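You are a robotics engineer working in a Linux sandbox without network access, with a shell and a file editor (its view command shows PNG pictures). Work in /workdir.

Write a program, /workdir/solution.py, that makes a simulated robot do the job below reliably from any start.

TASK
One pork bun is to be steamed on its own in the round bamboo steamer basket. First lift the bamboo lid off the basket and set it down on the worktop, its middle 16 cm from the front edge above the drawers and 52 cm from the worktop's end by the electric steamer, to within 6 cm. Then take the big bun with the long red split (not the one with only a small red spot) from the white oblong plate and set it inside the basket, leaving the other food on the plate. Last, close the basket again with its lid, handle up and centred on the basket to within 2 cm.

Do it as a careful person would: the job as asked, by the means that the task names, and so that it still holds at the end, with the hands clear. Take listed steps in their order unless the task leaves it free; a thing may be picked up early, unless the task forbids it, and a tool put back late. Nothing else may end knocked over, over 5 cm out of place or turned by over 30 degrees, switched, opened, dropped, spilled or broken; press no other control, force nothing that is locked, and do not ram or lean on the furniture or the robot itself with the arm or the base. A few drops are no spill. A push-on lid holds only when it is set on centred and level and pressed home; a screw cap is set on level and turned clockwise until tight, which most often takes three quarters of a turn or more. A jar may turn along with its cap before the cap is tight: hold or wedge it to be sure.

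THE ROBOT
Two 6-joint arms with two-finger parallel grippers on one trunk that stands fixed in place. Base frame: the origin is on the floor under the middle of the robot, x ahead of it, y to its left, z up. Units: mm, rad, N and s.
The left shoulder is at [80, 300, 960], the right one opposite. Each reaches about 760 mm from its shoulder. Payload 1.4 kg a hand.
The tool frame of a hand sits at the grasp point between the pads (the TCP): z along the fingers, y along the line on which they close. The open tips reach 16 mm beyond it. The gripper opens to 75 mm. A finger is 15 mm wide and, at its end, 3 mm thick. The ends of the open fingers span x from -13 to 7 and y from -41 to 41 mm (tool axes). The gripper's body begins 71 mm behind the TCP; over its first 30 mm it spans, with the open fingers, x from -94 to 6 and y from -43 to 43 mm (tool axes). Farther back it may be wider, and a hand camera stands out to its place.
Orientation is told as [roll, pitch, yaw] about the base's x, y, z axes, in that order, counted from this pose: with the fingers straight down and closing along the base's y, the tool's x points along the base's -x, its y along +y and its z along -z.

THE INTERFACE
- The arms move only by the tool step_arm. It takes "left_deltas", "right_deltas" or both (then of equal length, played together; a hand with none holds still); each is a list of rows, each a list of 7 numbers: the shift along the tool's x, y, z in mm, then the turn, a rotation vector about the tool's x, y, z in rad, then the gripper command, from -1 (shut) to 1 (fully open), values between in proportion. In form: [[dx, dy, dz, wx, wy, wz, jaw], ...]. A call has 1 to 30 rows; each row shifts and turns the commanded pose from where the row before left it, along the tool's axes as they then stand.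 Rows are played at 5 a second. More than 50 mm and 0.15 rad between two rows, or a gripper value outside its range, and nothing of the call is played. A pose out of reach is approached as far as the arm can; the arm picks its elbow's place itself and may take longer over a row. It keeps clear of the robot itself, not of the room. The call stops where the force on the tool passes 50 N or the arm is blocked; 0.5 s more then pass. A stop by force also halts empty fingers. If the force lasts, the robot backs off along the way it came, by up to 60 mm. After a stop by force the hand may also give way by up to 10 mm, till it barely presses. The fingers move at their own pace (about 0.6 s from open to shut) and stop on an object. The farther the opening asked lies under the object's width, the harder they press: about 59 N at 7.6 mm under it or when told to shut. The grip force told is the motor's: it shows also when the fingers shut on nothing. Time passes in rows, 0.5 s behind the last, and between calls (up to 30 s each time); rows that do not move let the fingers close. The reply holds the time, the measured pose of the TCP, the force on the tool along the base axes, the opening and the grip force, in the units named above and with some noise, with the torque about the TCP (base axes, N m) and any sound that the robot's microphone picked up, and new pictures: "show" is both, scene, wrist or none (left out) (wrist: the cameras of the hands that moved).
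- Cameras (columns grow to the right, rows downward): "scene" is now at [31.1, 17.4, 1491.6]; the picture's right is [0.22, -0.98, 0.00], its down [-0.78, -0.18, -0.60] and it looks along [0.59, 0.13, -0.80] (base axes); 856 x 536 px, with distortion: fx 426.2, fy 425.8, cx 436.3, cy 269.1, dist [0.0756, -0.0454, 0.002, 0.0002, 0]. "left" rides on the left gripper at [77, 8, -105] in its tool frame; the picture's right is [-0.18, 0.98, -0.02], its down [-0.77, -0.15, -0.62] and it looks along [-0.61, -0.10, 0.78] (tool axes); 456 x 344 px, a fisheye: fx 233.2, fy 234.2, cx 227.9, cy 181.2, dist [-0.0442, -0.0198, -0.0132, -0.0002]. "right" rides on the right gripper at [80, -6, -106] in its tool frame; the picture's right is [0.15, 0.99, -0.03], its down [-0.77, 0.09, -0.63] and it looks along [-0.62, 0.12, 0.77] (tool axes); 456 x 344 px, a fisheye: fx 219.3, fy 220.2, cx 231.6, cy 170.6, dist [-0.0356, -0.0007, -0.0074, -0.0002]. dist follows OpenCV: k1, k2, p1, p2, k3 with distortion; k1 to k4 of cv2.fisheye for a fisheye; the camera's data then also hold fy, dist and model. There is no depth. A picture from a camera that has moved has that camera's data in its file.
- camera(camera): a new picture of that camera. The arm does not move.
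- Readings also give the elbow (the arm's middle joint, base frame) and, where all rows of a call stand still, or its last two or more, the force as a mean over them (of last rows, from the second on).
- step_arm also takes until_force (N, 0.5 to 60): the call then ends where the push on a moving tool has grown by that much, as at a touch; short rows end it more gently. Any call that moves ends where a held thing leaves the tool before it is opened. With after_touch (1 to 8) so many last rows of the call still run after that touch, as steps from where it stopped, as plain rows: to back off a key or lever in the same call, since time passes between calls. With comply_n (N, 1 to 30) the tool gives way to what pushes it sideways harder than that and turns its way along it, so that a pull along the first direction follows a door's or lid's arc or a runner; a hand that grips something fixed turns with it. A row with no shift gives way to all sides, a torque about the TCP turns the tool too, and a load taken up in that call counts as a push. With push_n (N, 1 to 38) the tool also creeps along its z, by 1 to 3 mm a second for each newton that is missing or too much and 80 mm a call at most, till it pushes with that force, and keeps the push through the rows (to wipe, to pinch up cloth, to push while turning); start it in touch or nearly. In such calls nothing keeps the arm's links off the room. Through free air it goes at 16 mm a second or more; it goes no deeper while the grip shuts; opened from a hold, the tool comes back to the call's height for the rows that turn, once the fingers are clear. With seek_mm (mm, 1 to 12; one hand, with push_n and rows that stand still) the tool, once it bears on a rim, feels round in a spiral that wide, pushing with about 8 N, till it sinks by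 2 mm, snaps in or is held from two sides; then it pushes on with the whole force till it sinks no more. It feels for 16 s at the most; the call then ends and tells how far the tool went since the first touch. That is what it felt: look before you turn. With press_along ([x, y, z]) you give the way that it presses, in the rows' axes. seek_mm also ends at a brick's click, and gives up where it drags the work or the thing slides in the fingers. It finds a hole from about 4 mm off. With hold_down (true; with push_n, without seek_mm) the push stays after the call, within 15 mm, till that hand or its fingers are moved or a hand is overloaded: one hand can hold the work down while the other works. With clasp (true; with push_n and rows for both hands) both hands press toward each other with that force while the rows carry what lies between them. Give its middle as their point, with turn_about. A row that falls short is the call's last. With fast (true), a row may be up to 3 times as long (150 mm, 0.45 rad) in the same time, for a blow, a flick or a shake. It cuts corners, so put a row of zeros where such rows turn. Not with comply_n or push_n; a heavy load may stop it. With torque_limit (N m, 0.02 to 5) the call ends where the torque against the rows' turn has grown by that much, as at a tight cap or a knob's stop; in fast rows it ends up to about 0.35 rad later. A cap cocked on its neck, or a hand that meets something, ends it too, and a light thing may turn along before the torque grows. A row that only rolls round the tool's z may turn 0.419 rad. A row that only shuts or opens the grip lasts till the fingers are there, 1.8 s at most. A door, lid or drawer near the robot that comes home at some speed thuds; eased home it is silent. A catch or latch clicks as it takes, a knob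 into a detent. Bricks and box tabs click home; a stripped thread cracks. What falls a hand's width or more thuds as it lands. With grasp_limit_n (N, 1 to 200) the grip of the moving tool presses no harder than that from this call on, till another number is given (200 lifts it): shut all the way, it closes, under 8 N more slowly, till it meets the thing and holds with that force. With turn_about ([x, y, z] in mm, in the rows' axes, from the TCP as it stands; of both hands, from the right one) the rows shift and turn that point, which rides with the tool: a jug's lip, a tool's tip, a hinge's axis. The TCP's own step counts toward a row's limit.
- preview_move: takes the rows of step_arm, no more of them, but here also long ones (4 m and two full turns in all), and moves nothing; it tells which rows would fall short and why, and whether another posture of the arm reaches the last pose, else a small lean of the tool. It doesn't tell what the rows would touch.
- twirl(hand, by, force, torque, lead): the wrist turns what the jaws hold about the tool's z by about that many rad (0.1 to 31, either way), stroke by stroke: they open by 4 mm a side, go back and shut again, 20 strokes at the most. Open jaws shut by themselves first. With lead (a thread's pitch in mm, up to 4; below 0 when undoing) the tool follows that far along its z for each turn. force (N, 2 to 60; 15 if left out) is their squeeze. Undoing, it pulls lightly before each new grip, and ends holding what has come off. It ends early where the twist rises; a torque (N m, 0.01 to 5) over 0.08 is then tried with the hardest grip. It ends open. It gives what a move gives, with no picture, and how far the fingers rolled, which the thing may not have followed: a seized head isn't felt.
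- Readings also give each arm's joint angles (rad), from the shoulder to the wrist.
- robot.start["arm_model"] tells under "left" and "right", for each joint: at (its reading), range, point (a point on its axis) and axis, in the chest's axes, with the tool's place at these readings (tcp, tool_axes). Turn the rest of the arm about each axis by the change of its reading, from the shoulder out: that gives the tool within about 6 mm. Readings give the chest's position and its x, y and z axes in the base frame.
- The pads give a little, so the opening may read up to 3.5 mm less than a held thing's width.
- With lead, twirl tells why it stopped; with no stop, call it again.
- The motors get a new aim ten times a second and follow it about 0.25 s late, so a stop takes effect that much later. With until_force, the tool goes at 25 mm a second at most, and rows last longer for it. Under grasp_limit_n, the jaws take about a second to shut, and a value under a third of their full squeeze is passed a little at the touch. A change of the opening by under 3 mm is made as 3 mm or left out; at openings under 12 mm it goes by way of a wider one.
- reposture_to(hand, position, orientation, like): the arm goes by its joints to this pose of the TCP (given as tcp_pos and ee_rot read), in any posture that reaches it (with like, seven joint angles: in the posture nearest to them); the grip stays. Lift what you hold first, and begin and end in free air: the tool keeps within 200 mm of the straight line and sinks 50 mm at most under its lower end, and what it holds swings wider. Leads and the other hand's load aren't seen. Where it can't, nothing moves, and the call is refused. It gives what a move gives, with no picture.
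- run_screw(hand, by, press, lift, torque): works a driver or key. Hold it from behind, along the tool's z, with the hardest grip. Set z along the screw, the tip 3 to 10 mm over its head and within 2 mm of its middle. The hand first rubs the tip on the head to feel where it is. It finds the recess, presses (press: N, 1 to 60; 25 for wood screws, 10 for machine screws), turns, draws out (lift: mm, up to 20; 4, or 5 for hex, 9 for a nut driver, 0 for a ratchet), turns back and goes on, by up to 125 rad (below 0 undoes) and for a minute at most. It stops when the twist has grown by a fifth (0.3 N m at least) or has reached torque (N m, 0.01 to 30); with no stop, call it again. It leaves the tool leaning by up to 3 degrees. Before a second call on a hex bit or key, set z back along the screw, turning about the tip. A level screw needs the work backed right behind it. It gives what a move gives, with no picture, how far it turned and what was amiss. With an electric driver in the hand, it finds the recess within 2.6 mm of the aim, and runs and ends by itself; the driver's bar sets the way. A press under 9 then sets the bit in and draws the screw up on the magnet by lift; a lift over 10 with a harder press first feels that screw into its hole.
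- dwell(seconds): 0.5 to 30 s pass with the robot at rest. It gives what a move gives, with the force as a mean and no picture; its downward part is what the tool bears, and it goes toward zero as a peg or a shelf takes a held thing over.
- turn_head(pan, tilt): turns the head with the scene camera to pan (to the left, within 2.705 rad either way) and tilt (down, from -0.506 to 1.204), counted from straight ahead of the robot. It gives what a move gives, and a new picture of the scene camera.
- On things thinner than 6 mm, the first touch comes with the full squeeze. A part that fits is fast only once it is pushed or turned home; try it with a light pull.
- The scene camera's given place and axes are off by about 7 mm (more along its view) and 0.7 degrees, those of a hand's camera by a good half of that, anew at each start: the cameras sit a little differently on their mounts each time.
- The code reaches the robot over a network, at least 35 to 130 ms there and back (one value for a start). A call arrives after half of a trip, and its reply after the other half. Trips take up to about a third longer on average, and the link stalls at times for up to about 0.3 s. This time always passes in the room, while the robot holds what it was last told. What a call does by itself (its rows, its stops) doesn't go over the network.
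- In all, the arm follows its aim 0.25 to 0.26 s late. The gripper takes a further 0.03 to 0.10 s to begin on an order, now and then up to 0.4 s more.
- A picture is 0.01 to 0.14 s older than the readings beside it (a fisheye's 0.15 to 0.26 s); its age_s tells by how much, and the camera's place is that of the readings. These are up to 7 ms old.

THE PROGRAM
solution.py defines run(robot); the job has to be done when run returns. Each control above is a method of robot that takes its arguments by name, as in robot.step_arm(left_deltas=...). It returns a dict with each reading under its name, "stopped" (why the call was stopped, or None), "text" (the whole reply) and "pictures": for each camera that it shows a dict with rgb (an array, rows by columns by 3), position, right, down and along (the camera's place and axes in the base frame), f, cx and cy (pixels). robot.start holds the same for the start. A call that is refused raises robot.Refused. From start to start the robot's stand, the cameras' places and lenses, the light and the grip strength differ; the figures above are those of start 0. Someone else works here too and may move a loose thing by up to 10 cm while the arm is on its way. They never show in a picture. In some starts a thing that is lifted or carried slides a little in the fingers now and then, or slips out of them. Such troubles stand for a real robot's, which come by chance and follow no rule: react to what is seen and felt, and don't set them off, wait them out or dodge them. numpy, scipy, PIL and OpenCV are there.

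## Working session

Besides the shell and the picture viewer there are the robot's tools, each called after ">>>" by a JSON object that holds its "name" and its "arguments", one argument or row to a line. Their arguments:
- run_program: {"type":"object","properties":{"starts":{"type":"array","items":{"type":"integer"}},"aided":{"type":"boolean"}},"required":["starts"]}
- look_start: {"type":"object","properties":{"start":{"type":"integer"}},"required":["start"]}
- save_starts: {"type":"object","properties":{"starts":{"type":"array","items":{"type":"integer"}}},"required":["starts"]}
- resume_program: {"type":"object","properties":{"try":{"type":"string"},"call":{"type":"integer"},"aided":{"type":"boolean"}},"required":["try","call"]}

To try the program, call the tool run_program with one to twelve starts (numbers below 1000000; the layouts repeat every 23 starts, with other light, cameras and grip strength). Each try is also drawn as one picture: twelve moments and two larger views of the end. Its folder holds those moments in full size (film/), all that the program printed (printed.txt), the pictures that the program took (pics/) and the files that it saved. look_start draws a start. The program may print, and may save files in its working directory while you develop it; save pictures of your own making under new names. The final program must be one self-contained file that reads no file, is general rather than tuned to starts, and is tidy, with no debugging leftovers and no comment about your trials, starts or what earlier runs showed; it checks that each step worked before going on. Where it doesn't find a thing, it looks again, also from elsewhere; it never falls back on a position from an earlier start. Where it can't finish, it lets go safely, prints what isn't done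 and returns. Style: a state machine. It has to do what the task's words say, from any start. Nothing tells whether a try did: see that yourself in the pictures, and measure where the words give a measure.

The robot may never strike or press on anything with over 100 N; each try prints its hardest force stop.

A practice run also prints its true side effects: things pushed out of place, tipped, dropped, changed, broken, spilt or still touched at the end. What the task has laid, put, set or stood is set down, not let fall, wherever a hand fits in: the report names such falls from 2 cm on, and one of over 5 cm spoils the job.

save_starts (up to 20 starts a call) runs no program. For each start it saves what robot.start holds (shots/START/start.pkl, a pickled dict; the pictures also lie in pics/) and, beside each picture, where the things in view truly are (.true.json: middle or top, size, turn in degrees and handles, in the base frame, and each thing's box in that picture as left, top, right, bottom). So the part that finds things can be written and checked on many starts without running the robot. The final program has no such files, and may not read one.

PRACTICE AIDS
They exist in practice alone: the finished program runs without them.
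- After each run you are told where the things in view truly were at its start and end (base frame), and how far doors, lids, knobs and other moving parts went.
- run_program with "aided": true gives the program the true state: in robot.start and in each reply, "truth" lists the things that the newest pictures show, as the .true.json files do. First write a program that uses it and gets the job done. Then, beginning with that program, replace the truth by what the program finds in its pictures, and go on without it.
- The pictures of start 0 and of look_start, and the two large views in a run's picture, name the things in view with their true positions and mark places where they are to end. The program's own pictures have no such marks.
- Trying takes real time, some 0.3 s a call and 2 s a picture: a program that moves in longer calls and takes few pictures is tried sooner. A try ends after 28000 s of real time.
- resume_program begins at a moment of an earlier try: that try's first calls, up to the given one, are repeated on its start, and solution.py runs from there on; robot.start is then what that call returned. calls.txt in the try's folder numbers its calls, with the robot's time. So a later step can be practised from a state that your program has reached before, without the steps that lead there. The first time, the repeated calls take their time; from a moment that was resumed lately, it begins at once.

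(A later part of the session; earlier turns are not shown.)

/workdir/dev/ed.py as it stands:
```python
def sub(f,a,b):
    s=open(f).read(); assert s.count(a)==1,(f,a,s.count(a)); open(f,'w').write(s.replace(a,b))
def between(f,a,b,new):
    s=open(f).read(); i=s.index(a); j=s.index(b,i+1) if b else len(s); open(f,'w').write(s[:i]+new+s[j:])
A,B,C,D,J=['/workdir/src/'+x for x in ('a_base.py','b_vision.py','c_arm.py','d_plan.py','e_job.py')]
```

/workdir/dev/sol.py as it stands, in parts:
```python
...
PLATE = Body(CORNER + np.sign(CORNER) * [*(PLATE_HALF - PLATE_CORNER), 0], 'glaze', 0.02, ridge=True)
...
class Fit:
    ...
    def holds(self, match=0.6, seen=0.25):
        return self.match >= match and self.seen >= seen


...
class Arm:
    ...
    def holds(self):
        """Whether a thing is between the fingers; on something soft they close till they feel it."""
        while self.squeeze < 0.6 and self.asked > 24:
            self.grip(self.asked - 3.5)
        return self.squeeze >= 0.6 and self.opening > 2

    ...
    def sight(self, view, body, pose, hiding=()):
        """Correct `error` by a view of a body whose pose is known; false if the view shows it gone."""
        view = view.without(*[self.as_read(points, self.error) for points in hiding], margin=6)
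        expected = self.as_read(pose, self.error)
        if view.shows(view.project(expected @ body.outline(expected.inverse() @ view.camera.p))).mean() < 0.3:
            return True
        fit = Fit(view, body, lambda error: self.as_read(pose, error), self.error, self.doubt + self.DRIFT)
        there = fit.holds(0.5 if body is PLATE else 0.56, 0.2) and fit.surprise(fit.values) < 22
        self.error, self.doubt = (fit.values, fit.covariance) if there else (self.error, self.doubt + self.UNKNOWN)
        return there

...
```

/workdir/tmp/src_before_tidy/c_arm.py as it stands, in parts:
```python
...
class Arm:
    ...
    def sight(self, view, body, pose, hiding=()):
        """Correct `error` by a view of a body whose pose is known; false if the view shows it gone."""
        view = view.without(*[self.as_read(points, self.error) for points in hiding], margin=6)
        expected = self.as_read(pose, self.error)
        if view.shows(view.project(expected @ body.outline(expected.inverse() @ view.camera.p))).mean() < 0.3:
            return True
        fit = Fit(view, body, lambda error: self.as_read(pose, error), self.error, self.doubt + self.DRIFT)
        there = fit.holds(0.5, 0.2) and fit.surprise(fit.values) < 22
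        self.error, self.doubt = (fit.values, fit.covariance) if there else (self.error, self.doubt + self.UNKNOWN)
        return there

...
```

```bash
cd /workdir && cat src/e_job.py; cat dev/mk.sh; cat dev/dbg.py
```

```text
# ---------------------------------------------------------------- the job

class Job:
    """The state machine. Each state is a method that returns the next state."""

    HEAD_POSES = (0.0, 0.8), (0.15, 0.9), (-0.15, 0.85), (0.35, 0.75), (-0.35, 0.75)
    ATTEMPTS = 8
    CRUISE, PLATE_BERTH = 160.0, 260.0

    def __init__(self, robot):
        self.robot = robot
        self.arms = [Arm(robot, side) for side in ('left', 'right')]
        self.attempts, self.tried, self.head = Counter(), {}, None
        self.worktop = self.basket = self.lid = self.strap = self.plate = self.bun = self.earlier = None
        self.plate_home, self.bun_inside, self.doubted = None, False, []
        self.plan = self.hold = self.way_back = None

    def run(self):
        state = self.look
        while state:
            try:
                state = state()
            except (Setback, self.robot.Refused) as setback:
                print(f'{state.__name__}: {setback}')
                state = self.attempt(self.recover, 3 * self.ATTEMPTS)

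    def attempt(self, state, limit=ATTEMPTS):
        self.attempts[state.__name__] += 1
        return state if self.attempts[state.__name__] <= limit else self.give_up

    # states

    def look(self):
        """With the hands out of the way find everything anew, from other head poses if need be."""
        for arm in self.arms:
            self.withdraw(arm)
        for head in self.HEAD_POSES:
            if head != self.head:
                self.robot.turn_head(pan=head[0], tilt=head[1])
                self.head = head
            try:
                self.take_in(View(self.robot.camera(camera='scene')['pictures']['scene']))
                return self.decide
            except Setback as setback:
                print(f'look: {setback}')
        return self.give_up

    def decide(self):
        """Pick the next step. The plate's way is free only while the lid is on the basket."""
        if not self.bun_inside:
            if self.lid_seated and self.plate_stops():
                return self.attempt(self.take_plate)
            if self.lid_on or apart(self.lid.p, self.lid_goal) > 45:
                return self.attempt(self.take_lid)
            return self.attempt(self.take_bun)
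        if not self.lid_seated:
            return self.attempt(self.take_lid)
        if self.plate_home and self.plate_stops():
            return self.attempt(self.take_plate)
        print('Done: the split bun is in the basket and the lid is on.')
        return None

    def take_plate(self):
        """Pinch the plate's front rim, with the lower finger just off the worktop."""
        here = level(self.plate.p, self.plate.yaw)
        basket = disc(self.basket.p, LID_SEAT + HANDLE_TOP, BAMBOO_RADIUS)
        self.prepare(PLATE, lambda arm: plan_plate_slide(arm, self.plate, [here, *self.plate_stops()], [basket]))
        arm, grip, ahead = self.plan.arm, self.plan.grip, heading(here.yaw)
        arm.grip(26)
        for rise, back in (130, 70), (45, 35):
            arm.swing(grip + (rise * UP - back * ahead))
            self.sight(arm, self.plate.p)
        arm.settle(grip + (10 * UP - 28 * ahead))
        arm.touch_down(grip + -28 * ahead, 'the worktop')
        grip = grip.at_height(arm.pose.p[2] + 1)
        arm.settle(grip + -24 * grip.R[:, 2])
        arm.settle(grip, 5)
        arm.grip(0, 20)
        if not 2 < arm.opening < 12:
            raise Setback("the plate's rim is not between the fingers")
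        self.hold = here.inverse() @ arm.pose
        self.plate_home = self.plate_home or here
        return self.slide_plate

    def slide_plate(self):
        arm = self.plan.arm
        for stop in self.plate_stops():
            arm.move(stop @ self.hold, step=10)
            self.plate = stop @ level(self.plate.p, self.plate.yaw).inverse() @ self.plate
            if not arm.holds():
                raise Setback("the plate's rim slipped out of the fingers")
        arm.grip(19)
        arm.move(arm.pose + -30 * arm.pose.R[:, 2], step=6)
        return self.look

    def take_lid(self):
        """Pinch the strap with the fingertips on the lid, and lift it."""
        goal, leeway = (self.basket.p + LID_SEAT * UP, 0) if self.bun_inside else (self.lid_goal, 30)
        obstacles = [surface(self.basket.p[2]), wall(self.basket)]
        self.prepare(LID, lambda arm: plan_lid_move(arm, self.lid, self.strap, goal, leeway, obstacles))
        arm, grip, ahead = self.plan.arm, self.plan.take.grip, heading(self.plan.take.yaw)
        arm.grip(50)
        for lookout in grip.at_height(self.basket.p[2] + self.CRUISE + 10) + -70 * ahead, grip + (40 * UP - 35 * ahead):
            arm.swing(lookout)
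            self.sight(arm, self.lid.p)
        arm.settle(grip + 10 * UP)
        arm.touch_down(grip, 'the lid')
        arm.move(arm.pose + 1.5 * UP)
        arm.grip(0, 45)
        if not 3 < arm.opening < 16:
            raise Setback('the strap is not between the fingers')
        self.hold = (self.lid @ level([0, 0, 0], self.plan.take.yaw)).inverse() @ arm.pose
        self.way_back = [arm.pose]
        self.carry('the lid', arm.pose + (LID_LIFT if self.lid_on else 18) * UP, step=8)
        return self.seat_lid if self.bun_inside else self.lay_lid

    def lay_lid(self):
        arm, rest = self.plan.arm, self.holding_lid_at(self.plan.leave.place)
        if self.lid_on:
            self.carry('the lid', beside_basket(self.way_back[-1], rest))
        self.carry('the lid', rest + 16 * UP, step=8)
        arm.touch_down(rest, 'the worktop')
        return self.release_lid

    def seat_lid(self):
        """Lower the lid's lip into the basket while the other hand's camera watches from the side.

        If the lip comes down on the rim, the next tries aim a little to each side.
        """
        arm, seat = self.plan.arm, self.plan.leave.place
        watcher, over = self.other(arm), self.holding_lid_at(seat + LID_LIFT * UP)
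        if not self.lid_on:
            self.carry('the lid', beside_basket(over, arm.pose))
        self.carry('the lid', over)
        yaw = watcher.facing(seat)
        watcher.grip(14)
        watcher.swing(Pose(seat + 60 * UP - 160 * heading(yaw), attitude(yaw, 54 * DEG)))
        for aim in level(seat, yaw) @ [(0, 0, 0), (3.5, 0, 0), (-3.5, 0, 0), (0, 3, 0), (0, -3, 0), (0, 0, 0)]:
            for tolerance in 0, 2, 2.5, 3, np.inf:
                lid = watcher.watch_lid(self.basket, arm.pose @ self.hold.inverse())
                self.hold = lid.inverse() @ arm.pose
                if apart(lid.p, aim) < tolerance:
                    break
                self.carry('the lid', self.holding_lid_at(aim + 20 * UP), step=8, within=1.8)
            seated = self.holding_lid_at(aim)
            arm.touch_down(seated, 'the basket')
            if arm.pose.p[2] < seated.p[2] + 4:
                break
        return self.release_lid

    def release_lid(self):
        self.way_back = None
        self.plan.arm.release(36)
        self.plan.arm.rise_to(self.plan.arm.pose.p[2] + 35)
        return self.look

    def take_bun(self):
        """Close on the bun from both sides, no harder than it takes to feel it, and lift it."""
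        self.prepare(BUN, self.plan_bun)
        arm, take = self.plan.arm, self.plan.take
        grip, ahead = take.grip, heading(take.yaw)
        for rise, back in (125, 50), (85, 30):
            arm.swing(Pose(grip.p + rise * UP - back * ahead, attitude(take.yaw, take.lean - 10 * DEG)))
            view = self.sight(arm, self.bun)
        confirmed = any(apart(place, self.bun) < 10 for place in self.doubted)
        if not confirmed and not shows_split(view, arm.as_read(self.bun, arm.error)):
            self.doubted.append(self.bun)
            raise Setback('the bun is not seen where it was')
        arm.grip(72)
        arm.settle(arm.drawn_in(grip + (38 * UP - 10 * ahead)))
        self.sight(arm, self.bun)
        arm.settle(grip, 6)
        arm.grip(48, 3)
        if not arm.holds():
            raise Setback('the bun is not between the fingers')
        self.way_back = [arm.pose]
        self.carry('the bun', arm.pose + 25 * UP, grip.at_height(self.basket.p[2] + BUN_CARRY))
        return self.place_bun

    def place_bun(self):
        """Carry the bun over its place, see that this is still there, and set it down."""
        arm, rest = self.plan.arm, self.plan.leave.grip
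        over = arm.drawn_in(rest.at_height(self.basket.p[2] + BUN_CARRY))
        self.carry('the bun', self.way_back[-1].toward(over, 0.5), over)
        self.sight(arm, rest.p, held=over.p - BUN_GRIP * UP + BUN.points)
        self.carry('the bun', over)
        arm.move(rest, step=6)
        if arm.pose.p[2] > rest.p[2] + 14:
            raise Setback('the bun has met something on its way down')
        arm.settle(rest)
        arm.move(arm.pose + 1.5 * UP)
        self.way_back = None
        arm.release(BUN_FREE)
        arm.move(over, step=10)
        return self.look

    def recover(self):
        self.let_go()
        return self.look

    def give_up(self):
        with suppress(Setback, self.robot.Refused):
            self.let_go()
        for arm in self.arms:
            with suppress(Setback, self.robot.Refused):
                self.withdraw(arm)
        if not self.bun_inside:
            print('Not done: the split bun is not in the basket.')
        if self.lid and not self.lid_seated:
            print('Not done: the lid is not back on the basket.')
        if self.plate_home and apart(self.plate.p, self.plate_home.p) > 20:
            print('Not done: the plate is not back in its place.')
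        print('The job is given up.')

    # what is known

    @property
    def lid_on(self):
        return overlapping(self.basket, self.lid)

    @property
    def lid_seated(self):
        return apart(self.lid.p, self.basket.p) < 7

    @property
    def lid_goal(self):
        return self.worktop @ [LID_FROM_FRONT, -LID_FROM_END, 0]

    def other(self, arm):
        return next(each for each in self.arms if each is not arm)

    def holding_lid_at(self, place):
        """The hand's pose that has the held lid at a place, as level as the arm's reach allows."""
        upright = level(place, self.plan.leave.yaw).R
        poses = [Pose(place, upright @ turned([0, -tilt, 0])) @ self.hold for tilt in degrees(0, 8, 1)]
        return max(poses, key=lambda pose: min(self.plan.arm.slack(pose), AMPLE))

    def plan_bun(self, arm):
        relief = [self.other(arm)] if apart(self.bun, self.lid.p) > BAMBOO_RADIUS else []
        square = self.plate.yaw if self.on_plate(self.bun) else None
        return plan_bun_move(arm, relief, self.bun, square, self.basket, self.lid.p)

    def on_plate(self, place):
        return (np.abs(self.plate.inverse() @ place)[:2] < PLATE_HALF).all()

    def plate_route(self):
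        """From the plate's home, mostly forward and round the basket, to a berth beyond the lid's place."""
        start = self.plate_home or level(self.plate.p, self.plate.yaw)
        home, basket = (self.worktop.inverse() @ each.p for each in (start, self.basket))
        depths = np.linspace(home[0], LID_FROM_FRONT + 45, 5)[1:]
        inset, gap = PLATE_HALF - PLATE_CORNER, BAMBOO_RADIUS + PLATE_CORNER + 18
        lanes = basket[1] - inset[1] - np.sqrt(gap ** 2 - np.clip(depths - inset[0] - basket[0], 0, gap) ** 2)
        lanes = np.clip(lanes, home[1] - 0.65 * np.abs(home[0] - depths), home[1])
        places = [*zip(depths, lanes), (LID_FROM_FRONT, -LID_FROM_END - self.PLATE_BERTH)]
        return [start] + [self.worktop @ Pose([*place, 0]) for place in places]

    def plate_stops(self):
        """What is left of the plate's route: out to its berth or, once the bun is in the basket, home."""
        route, here = self.plate_route()[::-1 if self.bun_inside else 1], self.plate.p
        if apart(here, route[-1].p) < 20:
            return []
        detours = [apart(a.p, here) + apart(here, b.p) - apart(a.p, b.p) for a, b in zip(route, route[1:])]
        return route[np.argmin(detours) + 1:]

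    def take_in(self, view):
        """Find all things in a view of the head camera; `earlier` is one with the bun on the plate."""
        if not self.earlier:
            self.basket, self.plate = find_closed_basket(view, self.arms[0].foot[2]), None
            self.worktop = find_worktop(view, self.basket)
        self.basket, self.lid = find_basket_and_lid(view, self.basket)
        self.strap = handle_yaw(view, self.lid)
        if not self.lid_on:
            self.bun_inside = find_bun_on_bamboo(view, self.basket.p + BASKET_FLOOR * UP) is not None
        around = view.without(self.basket @ BASKET.points, self.lid @ LID.points)
        self.plate = find_plate(around, self.worktop, self.plate)
        if not self.bun_inside:
            self.bun = self.find_bun(view, around)

    def find_bun(self, view, around):
        """The bun on the plate by its split, else on the lid, else wherever it has newly come to lie."""
        floor = self.plate @ grid(*[np.arange(-half, half) for half in PLATE_HALF - 12]) + PLATE_FLOOR * UP
        bun = find_split_bun(around, floor)
        if bun is not None:
            self.earlier = around
            return bun
        if self.earlier:
            bun = find_bun_on_bamboo(view, self.lid.p + (LID_HEIGHT - 2) * UP)
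            if bun is not None:
                return bun
            bun = find_fallen_bun(around, self.earlier, self.worktop)
            if bun is not None:
                return view.along_sight(bun, bun[2] + PLATE_FLOOR * self.on_plate(bun))
            bun, score = fit_bun(around, self.bun, 20)
            if score > 0.65:
                return bun
        raise Setback('the split bun is not in sight')

    # shared steps

    def withdraw(self, arm):
        if not arm.parked:
            arm.rise_to(self.basket.p[2] + self.CRUISE if self.basket else arm.foot[2])
            arm.park()

    def let_go(self):
        """Put what is still held back where it was taken, open the fingers and back off."""
        way_back, self.way_back = self.way_back, None
        if self.plan and not self.plan.arm.parked:
            arm = self.plan.arm
            self.withdraw(self.other(arm))
            if way_back and arm.holds():
                for target in reversed(way_back):
                    arm.settle(arm.drawn_in(target), step=15, within=5)
            arm.release(arm.opening + 15)
            arm.move(arm.pose + -30 * arm.pose.R[:, 2], step=8)

    def prepare(self, thing, planner):
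        """Choose an arm, rather not one that has tried this in vain; let it take its bearings, and plan anew."""
        tried = self.tried.setdefault((thing, self.bun_inside), [])
        self.plan = max(map(planner, self.arms), key=lambda plan: plan.merit() - 5 * tried[-3:].count(plan.arm))
        arm = self.plan.arm
        tried.append(arm)
        yaw = arm.facing(self.basket.p)
        arm.swing(Pose(self.basket.p + self.CRUISE * UP - 150 * heading(yaw), attitude(yaw, 35 * DEG)))
        if self.lid_on and not self.lid_seated:
            self.lid = arm.watch_lid(self.basket, self.lid)
        else:
            self.sight(arm, self.basket.p)
        self.plan = planner(arm)
        if self.plan.margin < -15:
            raise Setback('no grip is within reach')

    def sight(self, arm, place, held=None):
        """Correct the arm by the thing nearest to a place, which has to be where the head saw it."""
        things = {'basket': (CLOSED_BASKET, self.basket), 'plate': (PLATE, self.plate)}
        if not self.lid_seated:
            things.update(basket=(BASKET, self.basket), lid=(LID, self.lid))
        name = min(things, key=lambda each: apart(things[each][1].p, place))
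        body, pose = things.pop(name)
        hiding = [at @ other.points for other, at in things.values() if other is not PLATE]
        if not self.bun_inside:
            hiding.append(self.bun + BUN.points if held is None else held)
        view = arm.view()
        if not arm.sight(view, body, pose, hiding):
            raise Setback(f'the {name} is not seen where it was')
        return view

    def carry(self, name, *targets, step=15.0, within=5.0):
        """Carry the named thing, making sure at each target that it has got there and is still held."""
        arm = self.plan.arm
        arm.load = WEIGHTS[name]
        for target in map(arm.drawn_in, targets):
            arm.settle(target, step, within)
            if not arm.holds():
                raise Setback(f'{name} is not in the hand')
            self.way_back.append(target)


def beside_basket(over, far):
    """The pose, on the level way from over the basket toward far, where a held lid is just clear of it."""
    return over.toward(far, min(1, (2 * BAMBOO_RADIUS + 15) / apart(over.p, far.p))).at_height(over.p[2])


def run(robot):
    Job(robot).run()
#!/bin/sh
cd /workdir; cat src/*.py > dev/sol.py
if [ "$1" = clean ]; then cp dev/sol.py solution.py; elif [ -n "$1" ]; then cat dev/sol.py "$@" > solution.py; fi


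# ======== debug wrapper
import sys, pickle, time, functools
np.set_printoptions(precision=1, suppress=True, linewidth=220)
_D = dict(n=0, t=0, truth={}, fits=[], ims=[], log=[], job=None)
_N = {'oblong dumpling plate': 'P', 'split pork bun': 'B', 'bamboo basket lid': 'D', 'bamboo steamer': 'K'}
class _Robot:
    def __init__(s, r): s.r = r; s.start = r.start; s.Refused = r.Refused
    def __getattr__(s, k):
        f = getattr(s.r, k)
        def g(**kw):
            _D['n'] += 1
            r = f(**kw); _D['t'] = r.get('t', _D['t'])
            if r.get('pictures'):
                _D['truth'] = {_N[t['name']]: t for t in r.get('truth', []) if t['name'] in _N and 'centre' in t}
                _D['log'].append((_D['n'], r)); _D['pic'] = list(r['pictures'].values())[0]
            ex = [f'{a}={r[a]}' for a in r if 'sound' in a or 'reach' in a]
            if r.get('stopped') or ex: _p('  !!', k, r.get('stopped'), ex)
            return r
        return g
def _p(*a): print(f"[{_D['n']} {_D['t']:.0f}s]", *a)
def _wrap(cls, name, after=None, before=None):
    f = getattr(cls, name)
    @functools.wraps(f)
    def g(s, *a, **k):
        if before: before(s, *a)
        try: r = f(s, *a, **k)
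        except Setback:
            if name == 'watch_lid': _shot('watch fail', _D['fits'][-1:])
            raise
        if after: after(s, r, *a)
        return r
    setattr(cls, name, g)
def _draw(im, view, body, pose, col):
    px = view.project(pose @ body.outline(pose.inverse() @ view.camera.p))
    for p, ok in zip(px, view.shows(px)):
        cv2.circle(im, tuple(int(x) for x in np.round(p)), 0, col if ok else (0, 255, 0), -1)
def _shot(tag, fits):
    im = np.ascontiguousarray(_D['pic']['rgb'][:, :, ::-1])
    for f in fits: _draw(im, f.view, f.body, f.pose, (255, 0, 0))
    im = np.ascontiguousarray(im[::-1, ::-1])
    for c, w in (((0, 0, 0), 3), ((0, 255, 0), 1)): cv2.putText(im, f"{_D['n']} {tag}", (4, 16), 0, 0.5, c, w)
    cv2.imwrite(f"h{_D['n']:03d}.png", im)
def _bn(b): return next(k for k, v in globals().items() if v is b) if any(v is b for v in globals().values()) else 'BOTH'
def _sight(a, r, view, body, *_):
    f = _D['fits'][-1]; d = f.values - f.guess
    if f.view.layers is not view.layers or len(d) != 9: return _p('  sight hidden')
    _p('  sight', a.side[0], _bn(body), r, '%.2f %.2f chi %.1f' % (f.match, f.seen, d @ f.trust @ d), 'd', a.true_pose(f.values).p - a.true_pose(f.guess).p, 'err', a.error[:6] / DEG, a.error[6:])
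    _shot(_bn(body), [f])
def _tilt(R): return np.array([-R[1, 2], R[0, 2]]) / DEG
def _watch(a, r, basket, guess):
    f = _D['fits'][-1]; T = _D['truth']
    tr = (np.array(T['D']['centre']) - T['K']['centre'], T['D'].get('tilt')) if 'D' in T and 'K' in T else ''
    _p('  watch %.2f %.2f' % (f.match, f.seen), 'guess', guess.p - basket.p, 'seen', r.p - basket.p, _tilt(r.R), 'true', tr); _shot('watch', _D['fits'][-2:])
def _took(j, r, view):
    W = j.worktop.inverse()
    _p('  basket', W @ j.basket.p, 'lid', W @ j.lid.p, _tilt(j.lid.R), 'strap %.0f' % (j.strap / DEG), 'plate', (W @ j.plate.p)[:2], '%.1f' % ((j.plate.yaw - j.worktop.yaw) / DEG), 'bun', j.bun_inside or W @ j.bun)
    if _D['truth']: _p('  truth', *[f"{k} {W @ t['centre']} y{t.get('yaw')} t{t.get('tilt', '')}" for k, t in _D['truth'].items()])
_wrap(Fit, '__init__', lambda s, r, *a: _D['fits'].append(s))
_wrap(Arm, 'sight', _sight); _wrap(Arm, 'watch_lid', _watch); _wrap(Job, 'take_in', _took)
_wrap(Arm, 'touch_down', lambda a, r, t, *_: _p('  touch', a.side[0], r, a.pose.p - t.p))
_wrap(Arm, 'settle', lambda a, r, t, *_: np.linalg.norm(a.pose.p - t.p) > (_[1] if len(_) > 1 else 2) and _p('  settle', a.side[0], a.pose.p - t.p, 'slack %.0f' % a.slack(t)))
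_wrap(Arm, 'mount_error', lambda a, r, *_: _p('  mount', a.side[0], r, ['%.2f' % f.match for f in _D['fits'][-2:]]))
_wrap(Arm, 'grip', lambda a, r, o, *_: _p('  grip', a.side[0], o, a.opening, a.squeeze))
for _k in 'take_plate take_lid lay_lid seat_lid take_bun place_bun recover give_up'.split():
    _wrap(Job, _k, before=lambda j, k=_k: _p(k.upper()))
def _plan(name):
    f = globals()[name]
    def g(*a):
        p = f(*a); _p('  ' + name, p.arm.side, 'm %.0f' % p.margin, *['%s m%.0f y%.0f l%.0f' % (k, q.margin, q.yaw / DEG, np.arccos(-q.grip.R[2, 2]) / DEG) for k, q in vars(p).items() if isinstance(q, Plan)]); return p
    globals()[name] = g
for _k in 'plan_lid_move plan_bun_move plan_plate_slide'.split(): _plan(_k)
_CT = []
_wrap(Arm, 'follow', lambda a, r, path: _CT.append((_D['n'], a.side, sys._getframe(3).f_code.co_name, a._b, np.array(path), a.inverse(a.aim)[0], a.joints, a.FRICTION, a.sag, a.squeeze > .3)), lambda a, path: setattr(a, '_b', a.joints))
def _spy(a, o, *_):
    if o == BUN_FREE and 'truth' in a.robot.start:
        a.robot.camera(camera='scene'); T = _D['truth']; _p('  spy', a.opening, a.squeeze, *[(k, t['centre']) for k, t in T.items() if k in 'BK'])
_wrap(Arm, 'grip', None, _spy)
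def run(robot):
    out = sys.stdout; sys.stdout = open('out.txt', 'w')
    try:
        _D['log'].append((0, robot.start)); j = Job(_Robot(robot)); j.run()
    finally:
        sys.stdout.flush(); sys.stdout = out; pickle.dump(_D['log'], open('log.pkl', 'wb')); pickle.dump(_CT, open('ct.pkl', 'wb'))
    print(dict(j.attempts)); print(''.join(l for l in open('out.txt') if l[0] != '[')[:600])
```

```bash
cd /workdir && grep -n "holds(0.5" src/*.py; cd dev && python3 - <<'E'
from ed import *
sub(C, "there = fit.holds(0.5, 0.2) and", "there = fit.holds(0.5 if body is PLATE else 0.56, 0.2) and")
E
cd .. && grep -n "there = " src/c_arm.py && dev/mk.sh dev/dbg.py && python3 -m py_compile solution.py && awk 'length>120' dev/sol.py
```

```text
src/b_vision.py:245:    if fit is None or not fit.holds(0.55, 0.6):
src/c_arm.py:222:            if not fit.holds(0.55, 0.9):
src/c_arm.py:238:        there = fit.holds(0.5, 0.2) and fit.surprise(fit.values) < 22
238:        there = fit.holds(0.5 if body is PLATE else 0.56, 0.2) and fit.surprise(fit.values) < 22
```

>>> {"name": "run_program", "arguments": {
  "starts": [210]
}}

```text
start 210: the program ran to its end; ended at 326 s after 193 calls; force stops 0; side effects: none; picture: runs/047_start210/film.png
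truly, at the start (base frame, mm): bamboo basket lid middle [480.0, 105.0, 990.0], turned -89.0 degrees; front worktop strip top [463.0, -475.0, 902.0], turned -89.0 degrees; split pork bun middle [660.0, -36.0, 925.0]; bamboo steamer middle [480.0, 105.0, 937.0], turned -89.0 degrees; steamer timer knob middle [659.0, 231.0, 975.0], turned to 0.0 degrees (shut 0.0, open 270.0); keep-warm button middle [667.0, 179.0, 957.0], slid to -0.0 (shut 0.0, open 2.0); start button middle [667.0, 144.0, 957.0], slid to -0.0 (shut 0.0, open 2.0); top middle unit pan drawer middle [573.0, -475.0, 771.0], slid to 0.0 (shut 0.0, open 475.0); top left unit drawer middle [568.0, 75.0, 772.0], slid to 0.0 (shut 0.0, open 475.0)
truly, at the end (base frame, mm): bamboo basket lid middle [481.0, 104.0, 990.0], turned -25.0 degrees; front worktop strip top [463.0, -475.0, 902.0], turned -89.0 degrees; bamboo steamer middle [480.0, 105.0, 937.0], turned -89.0 degrees; top middle unit pan drawer middle [573.0, -475.0, 771.0], slid to 0.0 (shut 0.0, open 475.0)
truly, parts that move: steamer timer knob turns from 0 (shut) to 270 (open) degrees: 0 at the start, 0 to 0 on the way, 0 at the end; keep-warm button slides from 0 (shut) to 2 (open) mm: -0 at the start, -0 to -0 on the way, -0 at the end; start button slides from 0 (shut) to 2 (open) mm: -0 at the start, -0 to -0 on the way, -0 at the end; top middle unit pan drawer slides from 0 (shut) to 475 (open) mm: 0 at the start, 0 to 0 on the way, 0 at the end; top left unit drawer slides from 0 (shut) to 475 (open) mm: 0 at the start, 0 to 0 on the way, 0 at the end; left browning dial turns from 0 (shut) to 240 (open) degrees: 48 at the start, 48 to 48 on the way, 48 at the end; left stop button slides from 0 (shut) to 2 (open) mm: -0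 at the start, -0 to -0 on the way, -0 at the end; right browning dial turns from 0 (shut) to 240 (open) degrees: 48 at the start, 48 to 48 on the way, 48 at the end
{'take_plate': 2, 'take_lid': 2, 'take_bun': 1}
Done: the split bun is in the basket and the lid is on.
```

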